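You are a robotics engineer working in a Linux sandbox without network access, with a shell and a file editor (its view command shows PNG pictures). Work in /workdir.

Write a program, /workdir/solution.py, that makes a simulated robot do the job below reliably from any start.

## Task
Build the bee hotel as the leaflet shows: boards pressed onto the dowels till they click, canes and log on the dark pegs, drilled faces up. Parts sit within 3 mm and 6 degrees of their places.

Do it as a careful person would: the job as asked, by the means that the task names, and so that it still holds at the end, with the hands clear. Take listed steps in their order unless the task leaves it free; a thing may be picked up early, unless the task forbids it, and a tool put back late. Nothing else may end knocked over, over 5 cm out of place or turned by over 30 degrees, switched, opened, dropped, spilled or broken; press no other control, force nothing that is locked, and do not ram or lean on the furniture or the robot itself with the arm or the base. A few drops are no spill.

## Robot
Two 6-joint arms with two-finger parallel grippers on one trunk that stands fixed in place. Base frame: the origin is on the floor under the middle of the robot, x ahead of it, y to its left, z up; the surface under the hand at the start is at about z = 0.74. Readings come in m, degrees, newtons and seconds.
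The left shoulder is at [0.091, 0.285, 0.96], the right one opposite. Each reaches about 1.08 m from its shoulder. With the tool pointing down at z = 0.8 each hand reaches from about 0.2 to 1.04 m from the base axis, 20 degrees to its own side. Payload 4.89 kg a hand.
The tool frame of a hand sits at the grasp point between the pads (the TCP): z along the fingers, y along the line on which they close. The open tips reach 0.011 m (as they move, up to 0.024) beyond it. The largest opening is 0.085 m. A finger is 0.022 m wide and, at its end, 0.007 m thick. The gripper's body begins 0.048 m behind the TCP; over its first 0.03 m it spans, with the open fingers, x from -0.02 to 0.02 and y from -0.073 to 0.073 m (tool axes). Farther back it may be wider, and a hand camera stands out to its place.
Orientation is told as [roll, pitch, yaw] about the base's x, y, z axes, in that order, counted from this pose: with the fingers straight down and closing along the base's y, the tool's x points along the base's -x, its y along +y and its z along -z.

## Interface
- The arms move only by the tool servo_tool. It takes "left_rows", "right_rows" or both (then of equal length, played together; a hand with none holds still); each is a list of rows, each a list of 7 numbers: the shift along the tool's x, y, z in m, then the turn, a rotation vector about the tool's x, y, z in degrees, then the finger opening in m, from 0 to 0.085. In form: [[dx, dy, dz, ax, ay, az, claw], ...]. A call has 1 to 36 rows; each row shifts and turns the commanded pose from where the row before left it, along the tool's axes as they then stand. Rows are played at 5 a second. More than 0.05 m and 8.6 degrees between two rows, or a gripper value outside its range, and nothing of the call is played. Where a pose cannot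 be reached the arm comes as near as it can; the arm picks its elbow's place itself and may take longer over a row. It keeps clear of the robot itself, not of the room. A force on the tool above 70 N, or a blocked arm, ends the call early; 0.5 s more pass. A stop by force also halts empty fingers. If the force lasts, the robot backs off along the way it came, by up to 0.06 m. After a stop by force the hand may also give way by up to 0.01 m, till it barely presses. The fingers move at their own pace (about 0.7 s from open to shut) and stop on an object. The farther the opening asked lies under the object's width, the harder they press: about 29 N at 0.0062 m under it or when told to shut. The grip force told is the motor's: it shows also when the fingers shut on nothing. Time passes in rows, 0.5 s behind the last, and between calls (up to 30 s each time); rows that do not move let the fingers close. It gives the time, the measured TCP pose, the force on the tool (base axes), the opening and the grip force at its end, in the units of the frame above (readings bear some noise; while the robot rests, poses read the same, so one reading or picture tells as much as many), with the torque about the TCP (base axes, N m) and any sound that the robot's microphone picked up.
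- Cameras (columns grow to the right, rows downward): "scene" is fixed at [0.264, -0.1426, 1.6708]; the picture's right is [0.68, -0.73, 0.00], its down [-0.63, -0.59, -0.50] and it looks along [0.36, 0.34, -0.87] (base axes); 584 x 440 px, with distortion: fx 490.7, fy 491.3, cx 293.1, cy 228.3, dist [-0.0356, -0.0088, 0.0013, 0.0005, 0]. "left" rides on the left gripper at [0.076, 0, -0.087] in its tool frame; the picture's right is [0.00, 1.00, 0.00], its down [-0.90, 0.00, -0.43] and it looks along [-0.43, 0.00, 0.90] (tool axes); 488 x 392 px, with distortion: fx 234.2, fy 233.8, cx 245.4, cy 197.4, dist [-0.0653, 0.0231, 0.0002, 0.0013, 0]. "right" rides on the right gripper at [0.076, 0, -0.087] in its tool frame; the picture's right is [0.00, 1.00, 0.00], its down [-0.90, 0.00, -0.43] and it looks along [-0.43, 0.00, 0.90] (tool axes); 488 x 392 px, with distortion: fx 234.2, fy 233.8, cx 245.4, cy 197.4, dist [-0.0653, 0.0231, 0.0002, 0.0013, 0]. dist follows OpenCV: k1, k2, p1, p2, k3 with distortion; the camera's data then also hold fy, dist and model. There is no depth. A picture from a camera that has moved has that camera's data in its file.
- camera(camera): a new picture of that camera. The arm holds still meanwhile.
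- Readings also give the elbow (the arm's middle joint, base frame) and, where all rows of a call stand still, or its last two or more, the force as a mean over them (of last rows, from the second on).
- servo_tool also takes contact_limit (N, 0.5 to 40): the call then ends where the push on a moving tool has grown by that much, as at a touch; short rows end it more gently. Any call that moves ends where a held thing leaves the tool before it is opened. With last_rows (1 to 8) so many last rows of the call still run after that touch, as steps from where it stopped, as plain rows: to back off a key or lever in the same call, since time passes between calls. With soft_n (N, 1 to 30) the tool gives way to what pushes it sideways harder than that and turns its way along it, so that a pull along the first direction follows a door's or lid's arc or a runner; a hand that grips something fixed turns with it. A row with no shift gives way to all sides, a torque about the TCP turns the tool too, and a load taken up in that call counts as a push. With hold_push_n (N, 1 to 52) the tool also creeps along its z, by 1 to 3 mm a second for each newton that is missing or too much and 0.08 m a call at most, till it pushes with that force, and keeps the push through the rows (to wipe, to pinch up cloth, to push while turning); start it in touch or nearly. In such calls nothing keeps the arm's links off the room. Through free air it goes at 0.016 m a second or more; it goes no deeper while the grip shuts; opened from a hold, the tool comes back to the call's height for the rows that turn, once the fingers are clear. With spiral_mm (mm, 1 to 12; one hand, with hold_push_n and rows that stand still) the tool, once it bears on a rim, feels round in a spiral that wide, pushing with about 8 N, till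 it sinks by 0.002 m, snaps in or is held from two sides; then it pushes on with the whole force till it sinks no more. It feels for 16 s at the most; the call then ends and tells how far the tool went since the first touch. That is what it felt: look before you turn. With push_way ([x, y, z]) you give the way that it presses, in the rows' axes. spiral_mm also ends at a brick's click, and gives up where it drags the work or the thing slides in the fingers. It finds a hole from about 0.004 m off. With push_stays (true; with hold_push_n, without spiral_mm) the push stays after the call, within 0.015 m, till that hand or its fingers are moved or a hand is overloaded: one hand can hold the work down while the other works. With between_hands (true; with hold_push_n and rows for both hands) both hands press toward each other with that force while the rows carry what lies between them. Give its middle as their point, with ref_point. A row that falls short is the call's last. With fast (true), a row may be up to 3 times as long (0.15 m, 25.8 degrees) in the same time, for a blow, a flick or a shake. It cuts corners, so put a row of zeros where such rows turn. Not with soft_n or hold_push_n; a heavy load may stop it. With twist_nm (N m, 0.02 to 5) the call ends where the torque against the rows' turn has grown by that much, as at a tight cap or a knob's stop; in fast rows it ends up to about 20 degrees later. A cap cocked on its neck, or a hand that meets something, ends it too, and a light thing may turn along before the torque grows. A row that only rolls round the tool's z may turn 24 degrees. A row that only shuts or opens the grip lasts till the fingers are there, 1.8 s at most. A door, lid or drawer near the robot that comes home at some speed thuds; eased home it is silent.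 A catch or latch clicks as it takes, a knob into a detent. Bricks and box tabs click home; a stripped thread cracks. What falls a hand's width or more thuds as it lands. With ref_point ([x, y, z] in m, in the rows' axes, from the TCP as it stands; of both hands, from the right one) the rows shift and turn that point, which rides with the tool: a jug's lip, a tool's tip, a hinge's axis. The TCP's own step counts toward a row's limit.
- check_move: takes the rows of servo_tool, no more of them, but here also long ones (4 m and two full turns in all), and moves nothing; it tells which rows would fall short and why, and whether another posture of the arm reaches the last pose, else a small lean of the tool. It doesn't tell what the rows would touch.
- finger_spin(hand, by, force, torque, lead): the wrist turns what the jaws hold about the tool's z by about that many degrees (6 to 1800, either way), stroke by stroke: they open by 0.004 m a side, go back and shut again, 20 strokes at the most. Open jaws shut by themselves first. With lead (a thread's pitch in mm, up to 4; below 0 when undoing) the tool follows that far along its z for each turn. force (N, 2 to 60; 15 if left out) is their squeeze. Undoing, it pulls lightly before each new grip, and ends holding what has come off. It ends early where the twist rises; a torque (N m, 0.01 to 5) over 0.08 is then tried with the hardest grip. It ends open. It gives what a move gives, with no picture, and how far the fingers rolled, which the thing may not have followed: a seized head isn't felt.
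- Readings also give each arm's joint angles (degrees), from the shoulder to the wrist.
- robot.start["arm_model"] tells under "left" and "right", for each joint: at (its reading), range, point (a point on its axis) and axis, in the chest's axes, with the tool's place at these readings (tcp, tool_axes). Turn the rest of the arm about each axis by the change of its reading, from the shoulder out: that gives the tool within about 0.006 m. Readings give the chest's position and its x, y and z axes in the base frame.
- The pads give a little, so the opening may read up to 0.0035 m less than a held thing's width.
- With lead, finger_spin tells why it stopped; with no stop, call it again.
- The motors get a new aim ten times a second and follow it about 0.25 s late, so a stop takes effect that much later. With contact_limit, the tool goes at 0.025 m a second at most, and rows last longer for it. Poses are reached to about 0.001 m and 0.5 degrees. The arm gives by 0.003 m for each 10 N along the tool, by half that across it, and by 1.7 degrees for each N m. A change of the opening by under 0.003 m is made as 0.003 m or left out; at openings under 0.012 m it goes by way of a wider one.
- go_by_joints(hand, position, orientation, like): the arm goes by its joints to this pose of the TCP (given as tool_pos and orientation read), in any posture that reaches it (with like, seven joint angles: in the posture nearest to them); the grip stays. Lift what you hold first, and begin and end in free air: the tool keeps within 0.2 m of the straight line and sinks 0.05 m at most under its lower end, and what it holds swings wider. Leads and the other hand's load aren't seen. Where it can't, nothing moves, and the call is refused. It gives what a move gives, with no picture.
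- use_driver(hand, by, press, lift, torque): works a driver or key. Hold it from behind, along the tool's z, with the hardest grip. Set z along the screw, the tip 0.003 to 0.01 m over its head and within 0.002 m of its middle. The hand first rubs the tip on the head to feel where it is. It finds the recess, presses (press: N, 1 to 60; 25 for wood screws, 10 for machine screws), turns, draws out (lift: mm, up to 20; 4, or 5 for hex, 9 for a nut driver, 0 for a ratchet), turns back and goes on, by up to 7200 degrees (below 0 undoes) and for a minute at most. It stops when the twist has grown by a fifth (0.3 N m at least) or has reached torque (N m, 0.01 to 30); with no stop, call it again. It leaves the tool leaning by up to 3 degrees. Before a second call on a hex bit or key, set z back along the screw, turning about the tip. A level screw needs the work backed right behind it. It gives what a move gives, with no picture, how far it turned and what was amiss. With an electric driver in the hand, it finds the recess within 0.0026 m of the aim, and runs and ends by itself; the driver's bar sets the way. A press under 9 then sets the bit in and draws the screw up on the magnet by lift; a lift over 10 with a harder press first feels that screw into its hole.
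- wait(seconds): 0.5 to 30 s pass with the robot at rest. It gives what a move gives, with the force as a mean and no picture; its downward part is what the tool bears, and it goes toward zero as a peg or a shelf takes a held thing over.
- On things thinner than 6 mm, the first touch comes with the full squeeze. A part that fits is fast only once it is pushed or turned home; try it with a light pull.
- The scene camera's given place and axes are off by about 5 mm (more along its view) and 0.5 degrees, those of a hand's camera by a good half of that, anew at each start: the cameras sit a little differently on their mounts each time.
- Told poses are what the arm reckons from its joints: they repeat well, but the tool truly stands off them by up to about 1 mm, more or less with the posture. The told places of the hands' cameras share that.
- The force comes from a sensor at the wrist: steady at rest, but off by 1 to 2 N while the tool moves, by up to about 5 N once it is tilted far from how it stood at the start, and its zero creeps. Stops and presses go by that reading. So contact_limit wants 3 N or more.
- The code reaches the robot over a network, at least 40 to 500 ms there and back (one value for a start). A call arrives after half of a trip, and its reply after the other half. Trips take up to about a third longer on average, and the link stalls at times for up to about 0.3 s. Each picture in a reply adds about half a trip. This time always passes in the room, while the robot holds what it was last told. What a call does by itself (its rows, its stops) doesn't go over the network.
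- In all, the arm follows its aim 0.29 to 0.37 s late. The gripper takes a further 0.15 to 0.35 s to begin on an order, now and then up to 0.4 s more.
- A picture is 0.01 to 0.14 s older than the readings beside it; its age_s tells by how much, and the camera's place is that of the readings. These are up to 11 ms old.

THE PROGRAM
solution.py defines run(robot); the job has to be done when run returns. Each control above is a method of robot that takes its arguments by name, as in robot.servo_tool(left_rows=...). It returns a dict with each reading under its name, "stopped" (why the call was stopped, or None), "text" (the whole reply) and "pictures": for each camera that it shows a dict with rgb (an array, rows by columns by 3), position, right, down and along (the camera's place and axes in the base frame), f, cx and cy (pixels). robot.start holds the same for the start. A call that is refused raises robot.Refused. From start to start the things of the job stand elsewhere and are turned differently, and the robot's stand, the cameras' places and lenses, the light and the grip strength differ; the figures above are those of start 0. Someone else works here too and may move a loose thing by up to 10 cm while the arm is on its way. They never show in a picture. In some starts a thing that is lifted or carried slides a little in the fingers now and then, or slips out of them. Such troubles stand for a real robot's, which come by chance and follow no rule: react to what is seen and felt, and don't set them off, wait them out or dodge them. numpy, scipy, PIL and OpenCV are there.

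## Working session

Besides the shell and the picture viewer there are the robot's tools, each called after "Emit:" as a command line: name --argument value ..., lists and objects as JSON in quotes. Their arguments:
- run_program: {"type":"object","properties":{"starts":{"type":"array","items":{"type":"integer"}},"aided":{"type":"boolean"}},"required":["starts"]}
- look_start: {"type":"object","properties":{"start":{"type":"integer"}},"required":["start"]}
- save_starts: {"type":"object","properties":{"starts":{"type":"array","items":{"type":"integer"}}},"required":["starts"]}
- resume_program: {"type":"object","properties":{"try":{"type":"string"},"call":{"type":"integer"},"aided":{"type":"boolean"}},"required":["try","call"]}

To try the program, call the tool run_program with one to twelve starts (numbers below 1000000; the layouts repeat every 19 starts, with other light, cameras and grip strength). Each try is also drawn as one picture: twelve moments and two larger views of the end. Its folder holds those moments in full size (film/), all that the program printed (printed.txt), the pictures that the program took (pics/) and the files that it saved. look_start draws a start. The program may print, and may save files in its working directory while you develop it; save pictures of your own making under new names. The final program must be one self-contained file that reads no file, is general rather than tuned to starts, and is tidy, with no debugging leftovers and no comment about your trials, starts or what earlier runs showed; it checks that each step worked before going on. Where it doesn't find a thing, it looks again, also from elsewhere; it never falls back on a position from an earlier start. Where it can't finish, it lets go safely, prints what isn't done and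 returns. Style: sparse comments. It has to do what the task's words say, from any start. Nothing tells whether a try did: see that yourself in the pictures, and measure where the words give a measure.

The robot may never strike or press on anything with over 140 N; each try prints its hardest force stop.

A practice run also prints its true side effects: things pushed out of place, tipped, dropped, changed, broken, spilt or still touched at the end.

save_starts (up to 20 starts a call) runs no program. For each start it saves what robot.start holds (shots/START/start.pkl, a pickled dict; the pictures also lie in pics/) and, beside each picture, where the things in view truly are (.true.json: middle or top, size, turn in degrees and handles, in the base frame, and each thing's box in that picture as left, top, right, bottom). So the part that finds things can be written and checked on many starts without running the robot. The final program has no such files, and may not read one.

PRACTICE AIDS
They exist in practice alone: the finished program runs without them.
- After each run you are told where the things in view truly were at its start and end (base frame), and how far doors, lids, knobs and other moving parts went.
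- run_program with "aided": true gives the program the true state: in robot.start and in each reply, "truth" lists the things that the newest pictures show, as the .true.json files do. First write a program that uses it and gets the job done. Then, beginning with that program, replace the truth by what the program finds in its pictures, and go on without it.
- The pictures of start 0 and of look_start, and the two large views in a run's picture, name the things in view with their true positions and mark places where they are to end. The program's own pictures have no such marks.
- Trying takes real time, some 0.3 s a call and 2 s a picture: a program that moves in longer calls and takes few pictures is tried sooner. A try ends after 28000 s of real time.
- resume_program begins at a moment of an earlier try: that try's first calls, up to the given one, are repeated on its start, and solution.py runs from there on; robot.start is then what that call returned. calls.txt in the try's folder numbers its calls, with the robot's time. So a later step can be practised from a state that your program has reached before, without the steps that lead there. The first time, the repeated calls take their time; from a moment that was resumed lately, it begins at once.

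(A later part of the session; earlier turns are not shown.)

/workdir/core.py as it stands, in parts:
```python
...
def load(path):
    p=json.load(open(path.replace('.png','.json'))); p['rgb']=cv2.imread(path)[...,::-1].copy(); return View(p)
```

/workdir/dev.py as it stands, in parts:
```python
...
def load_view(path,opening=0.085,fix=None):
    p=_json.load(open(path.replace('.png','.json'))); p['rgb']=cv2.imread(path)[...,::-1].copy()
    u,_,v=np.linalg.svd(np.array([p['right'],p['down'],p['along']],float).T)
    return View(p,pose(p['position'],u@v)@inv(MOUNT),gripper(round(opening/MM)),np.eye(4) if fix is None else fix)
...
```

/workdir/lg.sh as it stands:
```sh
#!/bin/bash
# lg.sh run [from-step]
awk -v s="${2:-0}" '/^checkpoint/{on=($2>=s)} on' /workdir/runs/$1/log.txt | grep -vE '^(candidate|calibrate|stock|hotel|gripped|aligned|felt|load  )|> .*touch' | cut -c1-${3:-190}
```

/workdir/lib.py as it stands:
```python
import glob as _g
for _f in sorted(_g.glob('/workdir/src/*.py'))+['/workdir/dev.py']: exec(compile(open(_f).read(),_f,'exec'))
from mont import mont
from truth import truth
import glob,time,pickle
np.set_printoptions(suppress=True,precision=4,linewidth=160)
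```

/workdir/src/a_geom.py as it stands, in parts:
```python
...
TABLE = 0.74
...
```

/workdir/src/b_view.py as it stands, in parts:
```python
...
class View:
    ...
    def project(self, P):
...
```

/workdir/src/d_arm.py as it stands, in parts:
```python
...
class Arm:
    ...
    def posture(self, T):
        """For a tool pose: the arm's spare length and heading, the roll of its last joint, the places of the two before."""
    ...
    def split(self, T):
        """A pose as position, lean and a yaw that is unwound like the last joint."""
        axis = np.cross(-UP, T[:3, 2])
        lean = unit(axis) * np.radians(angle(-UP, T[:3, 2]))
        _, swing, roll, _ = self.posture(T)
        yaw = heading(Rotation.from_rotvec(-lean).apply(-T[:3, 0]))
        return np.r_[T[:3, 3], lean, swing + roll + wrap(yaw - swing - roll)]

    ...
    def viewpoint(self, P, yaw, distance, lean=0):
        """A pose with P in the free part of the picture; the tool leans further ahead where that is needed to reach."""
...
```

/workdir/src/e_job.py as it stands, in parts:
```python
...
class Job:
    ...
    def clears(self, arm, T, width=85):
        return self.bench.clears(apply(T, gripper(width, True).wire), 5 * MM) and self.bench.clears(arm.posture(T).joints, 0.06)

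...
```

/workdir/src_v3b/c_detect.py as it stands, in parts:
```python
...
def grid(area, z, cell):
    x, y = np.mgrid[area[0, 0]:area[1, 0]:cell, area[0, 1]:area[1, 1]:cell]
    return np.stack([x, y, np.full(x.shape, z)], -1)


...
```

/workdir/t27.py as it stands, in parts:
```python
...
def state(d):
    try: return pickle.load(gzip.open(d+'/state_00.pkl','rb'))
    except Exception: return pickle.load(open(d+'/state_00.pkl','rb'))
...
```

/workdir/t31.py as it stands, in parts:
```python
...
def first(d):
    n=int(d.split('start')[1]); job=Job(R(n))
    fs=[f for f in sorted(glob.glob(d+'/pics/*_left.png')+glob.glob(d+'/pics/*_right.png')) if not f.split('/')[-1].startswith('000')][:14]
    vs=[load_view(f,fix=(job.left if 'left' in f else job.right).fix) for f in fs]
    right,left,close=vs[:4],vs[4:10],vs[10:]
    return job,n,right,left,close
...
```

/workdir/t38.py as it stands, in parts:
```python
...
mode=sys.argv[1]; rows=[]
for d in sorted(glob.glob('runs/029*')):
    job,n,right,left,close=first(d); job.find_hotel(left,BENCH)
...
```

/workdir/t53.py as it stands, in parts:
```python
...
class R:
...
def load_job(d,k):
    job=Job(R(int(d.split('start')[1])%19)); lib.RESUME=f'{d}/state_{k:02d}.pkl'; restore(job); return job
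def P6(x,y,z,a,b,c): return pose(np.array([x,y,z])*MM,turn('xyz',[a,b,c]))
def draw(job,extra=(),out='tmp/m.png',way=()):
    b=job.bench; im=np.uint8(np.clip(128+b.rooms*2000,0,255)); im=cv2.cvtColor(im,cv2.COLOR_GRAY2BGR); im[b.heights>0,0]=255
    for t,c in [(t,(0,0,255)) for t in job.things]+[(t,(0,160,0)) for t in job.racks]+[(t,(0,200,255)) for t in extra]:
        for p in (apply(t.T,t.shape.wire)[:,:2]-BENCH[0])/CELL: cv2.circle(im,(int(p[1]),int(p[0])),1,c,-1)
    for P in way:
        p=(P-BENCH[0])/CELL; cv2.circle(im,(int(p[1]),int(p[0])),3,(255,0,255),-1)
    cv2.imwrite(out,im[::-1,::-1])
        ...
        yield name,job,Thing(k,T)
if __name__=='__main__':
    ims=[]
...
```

View /workdir/runs/033_start51/film.png

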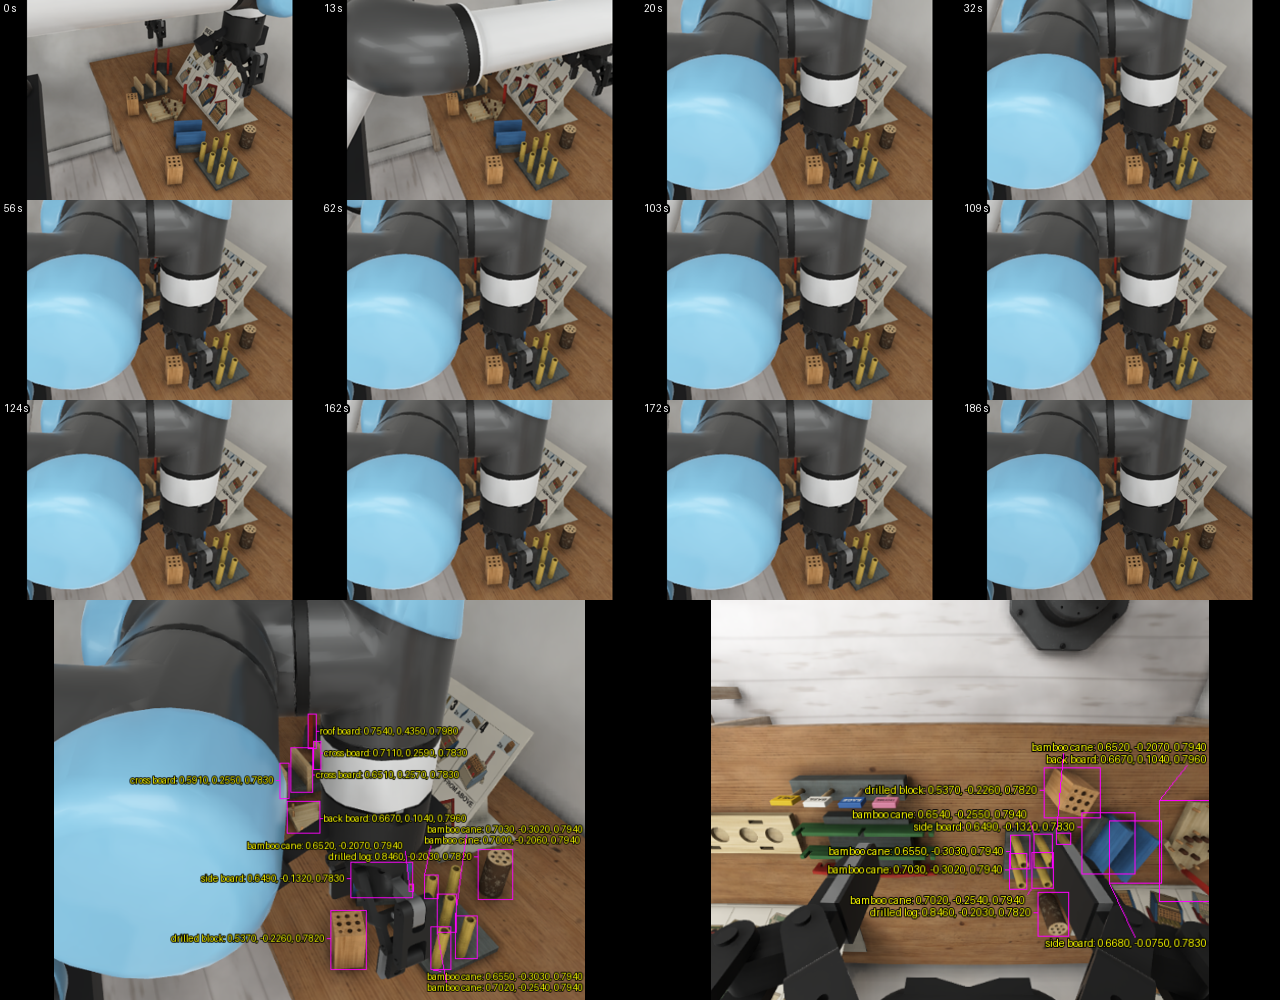

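View /workdir/runs/033_start39/film.png

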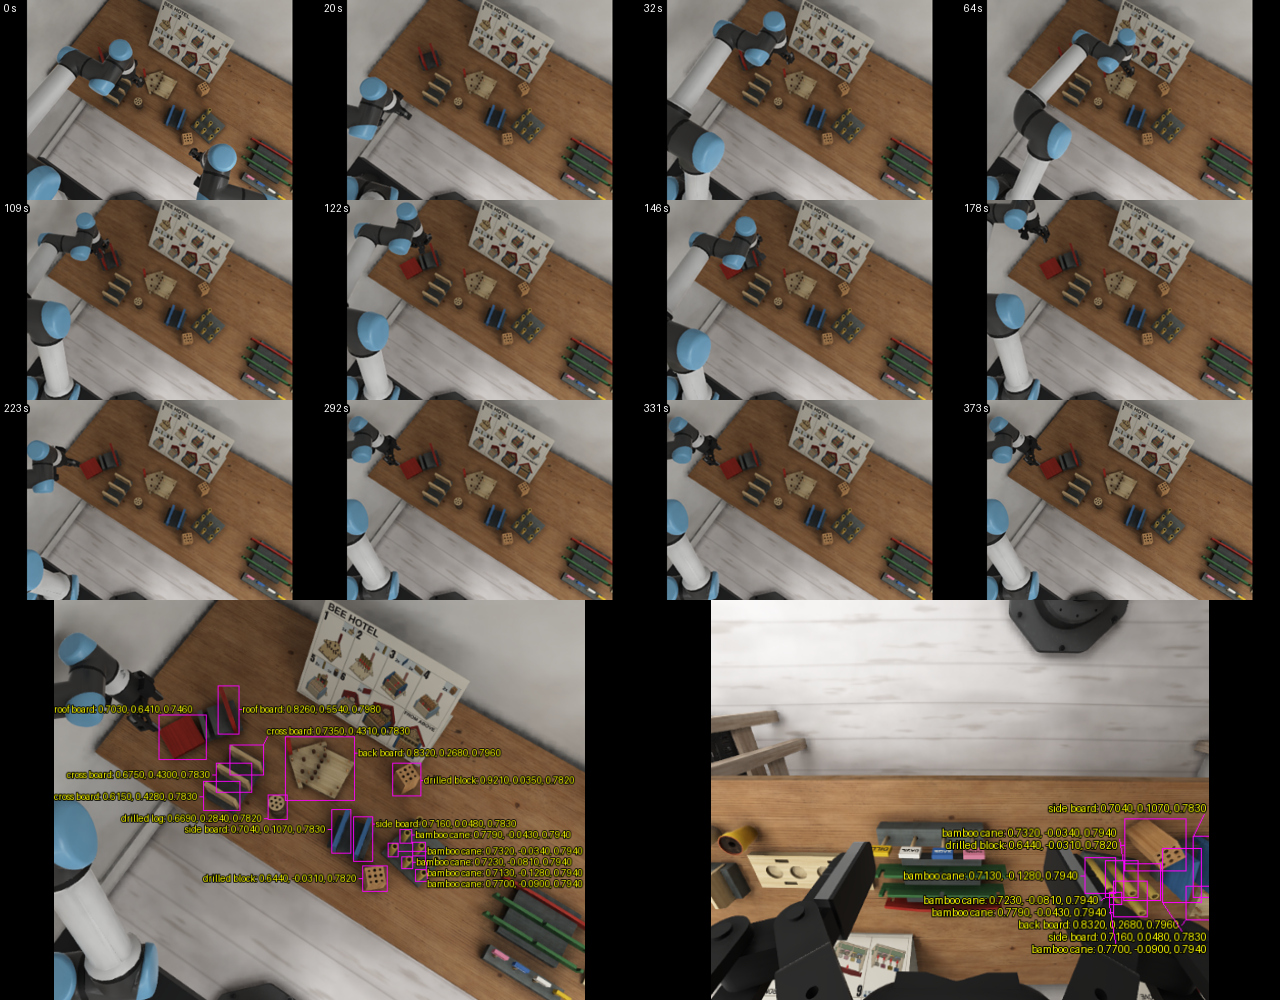

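```bash
cd /workdir && export OMP_NUM_THREADS=1 OPENBLAS_NUM_THREADS=1; cat > t54.py <<'EOF'
from t53 import *
m=R(0).start['arm_model']['left']
for p,a,t in zip(m['point'],m['axis'],m['at']): print(np.round(p,3),np.round(a,2),t)
print(m['tcp'])
for d,P in (('runs/033_start51',(.754,.435,.798)),('runs/033_start39',(.703,.641,.746))):
    job=load_job(d,0); arm=job.left; print(job.bench.end,arm.offset,arm.wrist,arm.hand)
    for yaw,lean in ((-90, 25), (-30, 20), (30, 20), (90, 25)):
        T=arm.viewpoint(np.array(P),yaw,0.24,lean); p=arm.posture(T); print(yaw,T[:3,3],p.joints.tolist(),p.swing,job.clears(arm,T))
    import json
    for f in sorted(glob.glob(d+'/pics/*left.png'))[-3:]:
        v=load_view(f); print(f,v.tool[:3,3],arm.posture(v.tool).joints.round(3).tolist())
EOF
python3 t54.py; tail -5 runs/033_start51/calls.txt; ls runs/033_start51
```

```text
[0.06 0.42 0.  ] [ 0.  0. -1.] -12.87
[0.091 0.286 0.   ] [-0.22  0.97  0.  ] -6.94
[0.091 0.286 0.   ] [0. 0. 0.] 0.0
[0.012 0.402 0.422] [-0.22  0.97  0.  ] 109.92
[0.384 0.487 0.334] [ 0.22 -0.97  0.  ] 102.91
[0.412 0.363 0.334] [ 0.97  0.22 -0.  ] 89.97
[0.51  0.385 0.234] [0. 0. 1.] -12.92
[0.5094, 0.3851, 0.0916]
0.677 0.13399559999999996 0.09999083000000004 0.24200503999999998
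-90 [0.7528 0.4896 0.9299] [[0.7506065157649298, 0.5918381067172624, 1.1492661464461509], [0.6051273008027538, 0.6721639836057707, 1.1676111299438305]] 24.832640680496105 True
-30 [0.7164 0.4556 0.9342] [[0.6438389593405015, 0.49546266494427926, 1.1616020136931173], [0.5057403457629875, 0.5868320271592018, 1.1385065708557165]] 20.529027715957117 True
30 [0.7173 0.4128 0.9342] [[0.646557275847998, 0.3698290727536835, 1.1616020136931173], [0.5334574822817593, 0.48879111641170025, 1.1298300800498657]] 8.271546236844115 True
90 [0.7552 0.3804 0.9299] [[0.7573934842350702, 0.27816189328273755, 1.1492661464461509], [0.658923889865266, 0.4132706677339366, 1.1507974708370323]] -0.6427810277674677 True
runs/033_start51/pics/075_left.png [0.7944 0.4386 1.0057] [[0.857, 0.44, 1.239], [0.736, 0.553, 1.265]]
runs/033_start51/pics/079_left.png [0.672  0.4355 0.9936] [[0.609, 0.434, 1.227], [0.48, 0.537, 1.202]]
runs/033_start51/pics/082_left.png [0.7352 0.3771 1.0003] [[0.722, 0.338, 1.239], [0.612, 0.464, 1.232]]
0.8195000000000001 0.13405253999999997 0.10001377999999998 0.24206866
-90 [0.6852 0.6926 0.8864] [[0.6519802435512323, 0.7893749588265835, 1.1058081479772754], [0.48867470830162585, 0.8202778473576313, 1.124493792403336]] 43.045164263009234 True
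-30 [0.6609 0.6492 0.8859] [[0.5796345309397373, 0.6650337040726597, 1.1133629026391616], [0.41980004693635636, 0.7086457808052, 1.0904770083636917]] 38.74764765423694 True
30 [0.6748 0.6086 0.8859] [[0.6205034671959078, 0.5461792218803592, 1.1133629026391618], [0.4762575804472851, 0.6246242435158806, 1.0815455739164974]] 26.188930958990785 True
90 [0.7208 0.5894 0.8864] [[0.7540197564487678, 0.4926250411734165, 1.1058081479772754], [0.619095229689498, 0.591446977465752, 1.1073691273367383]] 17.0575646042644 True
runs/033_start39/pics/161_left.png [0.7256 0.6776 1.0057] [[0.785, 0.699, 1.239], [0.633, 0.765, 1.265]]
runs/033_start39/pics/164_left.png [0.6112 0.6335 0.9936] [[0.553, 0.61, 1.227], [0.396, 0.662, 1.202]]
runs/033_start39/pics/168_left.png [0.6909 0.5987 1.0004] [[0.692, 0.556, 1.239], [0.546, 0.638, 1.232]]
77 177.7 s servo_tool
78 179.8 s servo_tool
79 181.8 s servo_tool
80 183.9 s servo_tool
81 186.0 s servo_tool
calls.txt
film
film.png
log.txt
pics
printed.txt
solution.py
state_00.pkl
truth.jsonl
```

```bash
cd /workdir && for s in 40 42 44 45 47; do echo "== $s"; ./lg.sh 033_start$s 0 170 | grep -v "force on the tool changed" | awk '/met something/{c++} c<1' | grep -vE "^(pick|press|load|seated)" ; done
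```

```text
== 40
checkpoint 0 call 44 roof cpu 69
grasp left roof [614.5 542.6 856.1 | 0.00 0.01 91.59] 12 0.547
      > 121.8 left ['heard: thud']
DROPPED roof [647.4 397.4 978.9 | 179.80 -0.20 -154.40]
TROUBLE let go on purpose
stray roof [640.3 428.7 740.2 | 0.12 -0.03 43.51] 0.914 true [-0.7  1.2 -0.2] tilt 0
examine roof [640.0 428.2 740.0 | 0.00 -0.00 43.57] 0.968 [ 0.01 -0.34 -1.99 -0.1 ] tilt 0.0 tint 0.764 True true [-0.2  1.3 -0. ] tilt 0
stray roof [604.1 394.2 790.2 | -94.61 -89.88 -41.87] 0.913 true [-0.2 -1.2 -0.7] tilt 0
stray roof [676.6 463.0 790.2 | -105.50 89.89 118.02] 0.911 true [ 0.2 -1.2  0.7] tilt 0
stray roof [604.1 394.1 790.1 | 67.03 89.89 110.54] 0.907 true [ 0.2  1.2 -0.7] tilt 0
stray roof [628.9 443.3 762.0 | 4.72 -0.66 43.60] 0.515 true [ -2.2 -14.9 -20.6] tilt 0
grasp left roof [640.7 428.7 847.0 | 0.00 -0.00 43.47] 12 0.245
      > 236.3 left ['heard: snap']
checkpoint 1 call 119 side cpu 87
grasp left side [744.0 43.6 814.7 | -0.00 0.00 -1.30] 12 0.51
DROPPED side [744.0 43.8 906.1 | -179.90 0.30 178.70]
TROUBLE let go on purpose
stray side [732.3 43.4 748.7 | -0.05 -0.00 -1.27] 0.831 true [-0.3  1.6 -0.7] tilt 0
examine side [732.3 43.7 748.6 | 0.00 -0.00 -1.21] 0.785 [ 0.01 -2.01] tilt 0.0 tint 0.688 True true [-0.3  1.3 -0.6] tilt 0
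stray side [731.5 35.9 749.1 | 6.20 -0.28 178.61] 0.754 true [-0.1 -5.4 -0.3] tilt 0
stray side [731.6 35.9 749.1 | 6.18 -0.22 178.62] 0.754 true [-0.  -5.4 -0.3] tilt 0
stray side [731.7 36.9 749.1 | -5.38 0.21 -1.35] 0.715 true [ 0.   4.9 -0.4] tilt 0
stray side [722.3 30.8 769.9 | 91.71 9.23 -0.00] 0.482 true [ 4.6 15.3 10.3] tilt 0
stray side [748.2 36.8 765.3 | 7.82 24.10 -177.50] 0.448 true [  7.2  -5.7 -11.4] tilt 0
grasp left side [742.7 -16.0 815.0 | -0.01 0.00 -1.20] 12 0.546
== 42
checkpoint 0 call 44 roof cpu 68
grasp left roof [651.5 568.4 855.3 | -0.00 -0.01 104.15] 12 0.644
DROPPED roof [665.0 222.5 979.6 | 179.70 -0.40 -165.50]
TROUBLE let go on purpose
examine roof [720.2 270.9 757.1 | -1.01 -19.90 -162.42] 0.46 [ 0.   -0.01 -1.25  0.01] tilt 19.928 tint 0.82 True true [-12.5  -1.2 -10.5] tilt 90
stray roof [792.1 293.3 790.0 | 168.52 89.60 5.77] 0.874 true [-0.3 -0.6  0.2] tilt 90
examine roof [696.5 263.7 790.0 | -162.81 -90.00 0.00] 0.894 [-0.   -1.97  0.5   0.01] tilt 90.0 tint 0.795 True true [-0.  -0.6 -0.1] tilt 90
stray roof [696.6 263.6 789.2 | -10.12 89.48 7.14] 0.866 true [-0.3  0.6 -0.2] tilt 90
stray roof [744.7 278.5 739.6 | -0.09 -0.39 17.26] 0.865 true [-0.2  0.6  0.4] tilt 90
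stray roof [696.6 263.6 789.2 | -10.24 89.47 7.02] 0.864 true [-0.3  0.6 -0.2] tilt 90
stray roof [745.4 276.7 740.1 | -7.94 -0.30 17.12] 0.44 true [-0.4 -4.4 -0.2] tilt 90
grasp left roof [767.2 285.5 836.4 | 0.00 30.00 17.19] 12 4.102
set_down [735.0 270.0 740.0 | 0.00 0.00 -60.00] [711.8 310.2 812.8 | -0.00 -60.40 -60.00]
examine roof [733.2 271.0 740.0 | 0.00 0.00 -60.05] 0.798 [-0.34 -2.01 -0.14  0.01] tilt 0.0 tint 0.848 True true [-0.1 -0.2 -0. ] tilt 0
grasp left roof [733.2 271.0 847.0 | 0.00 0.00 -60.11] 12 0.49
      > 366.3 left ['heard: snap']
checkpoint 1 call 165 side cpu 124
grasp left side [831.4 68.2 814.1 | -0.01 0.01 6.56] 12 0.523
      > 385.9 left ['heard: thud']
      > 387.0 left ['heard: thud']
DROPPED side [777.0 84.3 938.8 | -179.80 -0.10 -166.40]
TROUBLE let go on purpose
stray side [597.8 53.2 745.8 | -89.49 0.56 -144.32] 0.986 true [0.6 0.2 0.4] tilt 90
examine side [597.9 52.8 746.0 | -90.00 -0.00 -144.41] 0.991 [ 0.55 -0.  ] tilt 90.0 tint 0.689 True true [0.5 0.  0.1] tilt 90
stray side [638.7 -3.7 746.5 | 90.52 0.52 -144.32] 0.984 true [ 0.7 -0.2 -0.4] tilt 90
stray side [638.7 -3.7 746.5 | 90.57 0.54 -144.31] 0.983 true [ 0.7 -0.2 -0.4] tilt 90
stray side [597.8 53.2 745.8 | 89.46 -0.55 35.67] 0.982 true [-0.6 -0.1  0.4] tilt 90
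stray side [616.5 71.6 760.2 | 75.98 -0.38 14.18] 0.345 true [-10.3 -25.    6.7] tilt 90
stray side [606.5 59.4 770.9 | 18.57 5.29 37.59] 0.286 
stray side [645.2 20.8 756.4 | -5.70 -19.21 83.89] 0.281 
stray side [645.3 4.1 769.2 | -9.52 -6.11 75.38] 0.265 
stray cane [647.5 -40.2 749.4 | -89.96 1.33 162.24] 0.848 true [0.2 1.4 1.4] tilt 90
examine cane [646.6 -41.1 748.6 | 72.25 -90.00 0.00] 0.931 [ 0. -0.] tilt 90.0 tint 0.457 True true [-0.6 -0.5  0.3] tilt 90
stray cane [647.5 -40.2 749.5 | -89.96 -14.71 162.28] 0.834 true [-0.3  1.5  1.4] tilt 90
stray cane [647.6 -40.3 749.2 | -89.89 -29.79 162.18] 0.833 true [-0.5  1.3  1.3] tilt 90
stray cane [621.6 -121.4 749.3 | 89.83 -2.40 162.37] 0.81 true [ 0.1 -1.4 -1.2] tilt 90
stray cane [621.6 -121.4 749.3 | 89.69 -0.07 162.38] 0.804 true [ 0.1 -1.5 -1.2] tilt 90
stray cane [643.3 -48.8 731.2 | 6.93 1.42 5.47] 0.491 true [ 20.3 -22.6  24. ] tilt 0
stray cane [647.4 -64.9 723.8 | -0.91 -17.53 10.32] 0.396 true [ -8.2 -14.9 -14.8] tilt 90
grasp right side [595.5 8.0 761.7 | -0.00 -30.00 35.59] 70 11.627
set_down [737.9 312.0 792.0 | 160.00 90.00 0.00] [710.4 285.1 820.5 | -0.00 59.90 -70.00]
examine side [737.7 310.7 792.0 | 159.50 90.00 0.00] 0.901 [ 0.01 -0.3 ] tilt 90.0 tint 0.937 True true [ 0.  -0.5 -0.3] tilt 90
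grasp right side [677.3 288.1 819.5 | 0.00 -45.00 20.50] 12 4.089
set_down [675.0 285.0 740.0 | 0.00 0.00 160.00] [649.2 294.4 804.2 | 0.00 44.60 160.00]
TROUBLE the right hand did not get where it should: None
find_hotel [0.82, 0.3, 0.43, 0.19, 0.2, 0.81]
set_down [615.0 -225.0 740.0 | 0.00 0.00 0.00] [642.5 -225.0 804.2 | 0.00 44.60 0.00]
examine side [613.3 -224.2 740.0 | -0.00 -0.00 -0.09] 0.852 [ 0.01 -1.97] tilt 0.0 tint 0.619 True true [ 0.7  0.2 -0. ] tilt 0
grasp left side [824.4 127.5 814.2 | -0.01 0.00 6.60] 12 0.526
== 44
checkpoint 0 call 44 roof cpu 63
grasp left roof [647.8 569.5 855.1 | -0.03 -0.00 87.54] 12 0.507
      > 114.1 left ['heard: thud']
DROPPED roof [647.7 545.6 978.0 | -179.80 -0.20 -107.60]
TROUBLE let go on purpose
stray roof [648.6 562.6 748.1 | -0.44 -0.16 87.66] 0.822 true [ 0.6 -0.8 -0.1] tilt 0
examine roof [648.3 562.7 747.3 | -0.00 -0.00 87.74] 0.834 [ 0.01 -0.36 -1.91 -0.32] tilt 0.0 tint 0.739 True true [ 0.3 -0.7  0.7] tilt 0
stray roof [648.6 562.6 748.1 | -0.44 -0.15 87.66] 0.821 true [ 0.6 -0.8 -0.1] tilt 0
stray roof [650.2 612.4 798.2 | 107.51 89.52 15.19] 0.819 true [ 0.1  0.7 -0.6] tilt 0
stray roof [650.2 612.4 798.2 | 107.53 89.52 15.22] 0.819 true [ 0.1  0.7 -0.6] tilt 0
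stray roof [650.2 612.4 798.2 | 107.45 89.52 15.13] 0.818 true [ 0.1  0.7 -0.6] tilt 0
stray roof [642.8 564.4 755.1 | 83.50 -0.66 87.90] 0.594 
stray roof [642.8 564.4 755.1 | 83.41 -0.66 87.84] 0.59 
grasp left roof [648.1 562.9 854.3 | -0.00 -0.00 87.61] 12 0.511
      > 248.5 left ['heard: snap']
checkpoint 1 call 119 side cpu 106
grasp left side [719.7 60.9 814.0 | 0.00 -0.01 -0.65] 12 0.52
DROPPED side [629.3 233.3 939.1 | 180.00 -0.20 173.20]
TROUBLE let go on purpose
examine side [583.0 254.9 753.8 | 2.71 -2.92 -4.64] 0.353 [ 0.01 -1.21] tilt 3.98 tint 0.019 True 
stray side [843.2 152.8 740.3 | -0.04 -0.13 146.47] 0.857 true [-0.5 -0.6 -0.3] tilt 180
examine side [843.5 152.5 810.0 | -180.00 -0.00 -33.56] 0.854 [0.01 3.86] tilt 180.0 tint 0.834 True true [ 0.1 -0.7  0. ] tilt 180
stray side [843.3 152.7 810.3 | 179.98 0.13 -33.53] 0.849 true [ 0.5 -0.6  0.3] tilt 180
stray side [843.4 152.7 810.3 | 179.97 -0.18 146.46] 0.846 true [-0.5  0.6  0.3] tilt 180
grasp left side [838.5 155.8 806.4 | 0.00 -30.00 -33.56] 12 9.981
set_down [773.9 175.5 792.0 | -100.00 -90.00 0.00] [774.7 180.1 798.5 | 0.00 59.90 -100.00]
examine side [774.0 175.5 792.0 | -100.57 -90.00 0.00] 0.96 [ 0.74 -0.42] tilt 90.0 tint 0.885 True true [-0.   0.5  0.2] tilt 90
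grasp left side [785.9 238.8 819.5 | -0.00 45.00 79.43] 12 4.465
set_down [735.0 255.0 740.0 | 0.00 0.00 120.00] [748.6 231.4 804.8 | 0.00 -45.20 120.00]
examine side [733.9 255.0 740.0 | 0.00 -0.00 119.84] 0.917 [ 0.01 -1.95] tilt 0.0 tint 0.882 True true [-0.5 -1.  -0. ] tilt 0
grasp left side [719.4 1.1 814.1 | -0.00 0.01 -0.68] 12 0.524
== 45
checkpoint 0 call 44 roof cpu 66
grasp left roof [621.5 575.9 854.8 | 0.00 -0.00 117.15] 12 0.737
      > 120.7 left ['heard: thud']
DROPPED roof [568.3 307.7 979.9 | -180.00 -0.10 -135.00]
TROUBLE let go on purpose
examine roof [621.7 404.9 790.0 | -80.04 90.00 0.00] 0.952 [-0.14  0.    0.01  1.22] tilt 90.0 tint 0.821 True true [ 0.  -0.8 -1. ] tilt 90
grasp left roof [634.5 477.7 836.4 | 0.00 30.00 80.04] 12 4.356
set_down [600.0 375.0 740.0 | 0.00 0.00 -80.00] [592.0 420.3 813.3 | 0.00 -60.20 -80.00]
examine roof [601.1 376.0 740.0 | 0.00 0.00 -80.03] 0.952 [ 0.01 -0.35 -1.99 -0.31] tilt 0.0 tint 0.768 True true [-0.  -0.1 -0. ] tilt 0
grasp left roof [680.2 606.2 854.9 | 0.01 0.01 117.09] 12 0.738
SLID
      > 294.9 left ['heard: snap']
checkpoint 1 call 154 side cpu 86
grasp left side [842.3 178.8 813.8 | -0.01 -0.01 24.23] 12 0.642
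DROPPED side [841.6 177.8 939.0 | 180.00 0.00 -155.80]
TROUBLE let go on purpose
stray side [833.4 174.5 747.7 | -0.16 0.10 24.18] 0.857 true [0.7 0.1 0.3] tilt 0
examine side [833.4 174.5 747.7 | -0.00 0.00 24.21] 0.818 [ 0.01 -1.98] tilt 0.0 tint 0.765 True true [0.7 0.2 0.3] tilt 0
stray side [833.5 174.4 747.7 | -0.29 0.10 24.20] 0.855 true [0.7 0.2 0.3] tilt 0
stray side [833.5 174.4 747.7 | -0.28 0.10 24.19] 0.854 true [0.7 0.2 0.3] tilt 0
stray side [833.5 174.3 747.7 | -0.35 0.08 24.20] 0.85 true [0.7 0.2 0.3] tilt 0
stray side [823.1 193.5 758.9 | 83.57 2.56 24.15] 0.513 true [  1.3  21.7 -11.1] tilt 0
stray side [834.5 161.5 779.3 | 80.59 -1.54 24.39] 0.496 true [-0.1 -4.2 12.6] tilt 0
stray side [844.1 131.9 761.9 | 4.63 -0.75 25.25] 0.493 true [  3.3 -15.1 -12.7] tilt 0
stray side [858.4 177.9 765.5 | 8.87 20.90 -152.41] 0.485 true [15.2 -4.9 -9.4] tilt 0
grasp left side [866.6 123.7 813.8 | -0.01 -0.01 24.27] 12 0.793
== 47
checkpoint 0 call 44 roof cpu 71
grasp left roof [688.1 630.1 855.2 | 0.01 0.00 115.42] 12 0.711
DROPPED roof [664.9 446.3 979.4 | -179.90 -0.10 -166.00]
TROUBLE let go on purpose
stray roof [730.7 511.2 869.1 | -140.46 -89.83 162.83] 0.884 true [-1.  -0.4 -0.5] tilt 0
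examine roof [684.3 491.9 818.8 | 0.00 -0.00 22.44] 0.918 [-0.    0.01 -0.24 -2.1 ] tilt 0.0 tint 0.728 True true [ 0.7 -0.2 -0.8] tilt 0
stray roof [730.7 511.2 869.1 | -139.66 -89.83 162.03] 0.881 true [-1.  -0.4 -0.5] tilt 0
stray roof [638.2 473.2 868.9 | -38.41 89.81 -16.05] 0.881 true [ 1.  -0.4  0.5] tilt 0
stray roof [694.0 501.5 769.1 | 5.67 -8.57 20.75] 0.374 
stray roof [757.4 579.7 767.2 | -7.29 -4.55 93.93] 0.326 
grasp left roof [684.2 492.6 925.8 | 0.00 -0.00 22.56] 12 0.029
      > 264.4 left ['heard: snap']
checkpoint 1 call 114 side cpu 95
grasp left side [798.0 128.7 814.8 | 0.01 0.01 -7.27] 12 0.403
      > 288.6 left ['heard: thud']
DROPPED side [684.1 195.0 936.8 | -179.70 -0.30 -157.50]
TROUBLE let go on purpose
stray side [733.5 188.2 741.3 | 0.26 0.05 12.31] 0.894 true [ 0.4 -0.2 -1.3] tilt 0
examine side [733.6 188.5 740.0 | -0.00 -0.00 12.38] 0.891 [ 0.01 -2.09] tilt 0.0 tint 0.767 True true [ 0.3 -0.5 -0. ] tilt 0
stray side [733.5 188.3 741.3 | -0.29 -0.03 -167.69] 0.891 true [-0.4  0.2 -1.3] tilt 0
stray side [733.5 188.3 741.2 | 0.29 0.06 12.31] 0.89 true [ 0.4 -0.2 -1.2] tilt 0
stray side [749.6 188.2 752.6 | 3.47 17.97 -166.18] 0.445 true [ 7.5 -1.9 -8.9] tilt 0
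stray side [705.5 182.8 826.4 | 175.73 -37.44 14.76] 0.437 true [-8.3 -2.1 23.4] tilt 0
grasp left side [747.8 191.7 806.0 | -0.00 -0.00 12.23] 12 0.798
```

```bash
cd /workdir && export OMP_NUM_THREADS=1 OPENBLAS_NUM_THREADS=1; cat > t55.py <<'EOF'
from t53 import *
import gzip
def survey_views(d):
    st=pickle.load(gzip.open(d+'/state_00.pkl','rb')); vs=[]
    for f in sorted(glob.glob(d+'/pics/*_left.png')+glob.glob(d+'/pics/*_right.png')):
        n=int(f.split('/')[-1][:3])
        if n==0 or n>st['calls']+3: continue
        v=load_view(f,fix=st['fix'][0 if 'left' in f else 1])
        if abs(v.tool[2,3]-1.05)<0.003: vs.append(v)
    return st,vs[:10]
if __name__=='__main__':
  seen={}; ims=[]
  for d in sorted(glob.glob('runs/033*')+glob.glob('runs/029*')+glob.glob('runs/023*'),reverse=True):
    n=int(d.split('start')[1])%19
    if n in seen: continue
    try: st,vs=survey_views(d)
    except Exception: continue
    seen[n]=d
    area=np.array([[0.3,0.4],[1.3,1.3]])
    P=grid(area,TABLE,0.004); v=vs[4]; uv=v.project(P).astype(np.float32)
    im=cv2.remap(v.rgb,uv,None,cv2.INTER_LINEAR).astype(np.uint8)[::-1,::-1,::-1].copy()
    for y in (0.6,0.7,0.8,0.9,1.0,1.1): c=int((1.3-y)/0.004); im[:20,c]=(0,0,255); im[-20:,c]=(0,0,255)
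    cv2.putText(im,'%d %.2f'%(n,st['bench'][3]),(5,50),0,0.6,(255,0,0),2)
    ims.append((n,np.hstack([im,cv2.resize(v.rgb.astype(np.uint8)[...,::-1],(250,250))])))
  ims=[i for _,i in sorted(ims,key=lambda x:x[0])]
  while len(ims)%4: ims.append(ims[0]*0)
  cv2.imwrite('tmp/m.png',np.vstack([np.hstack(ims[i:i+4]) for i in range(0,len(ims),4)]))
EOF
python3 t55.py
```

```text
(no output)
```

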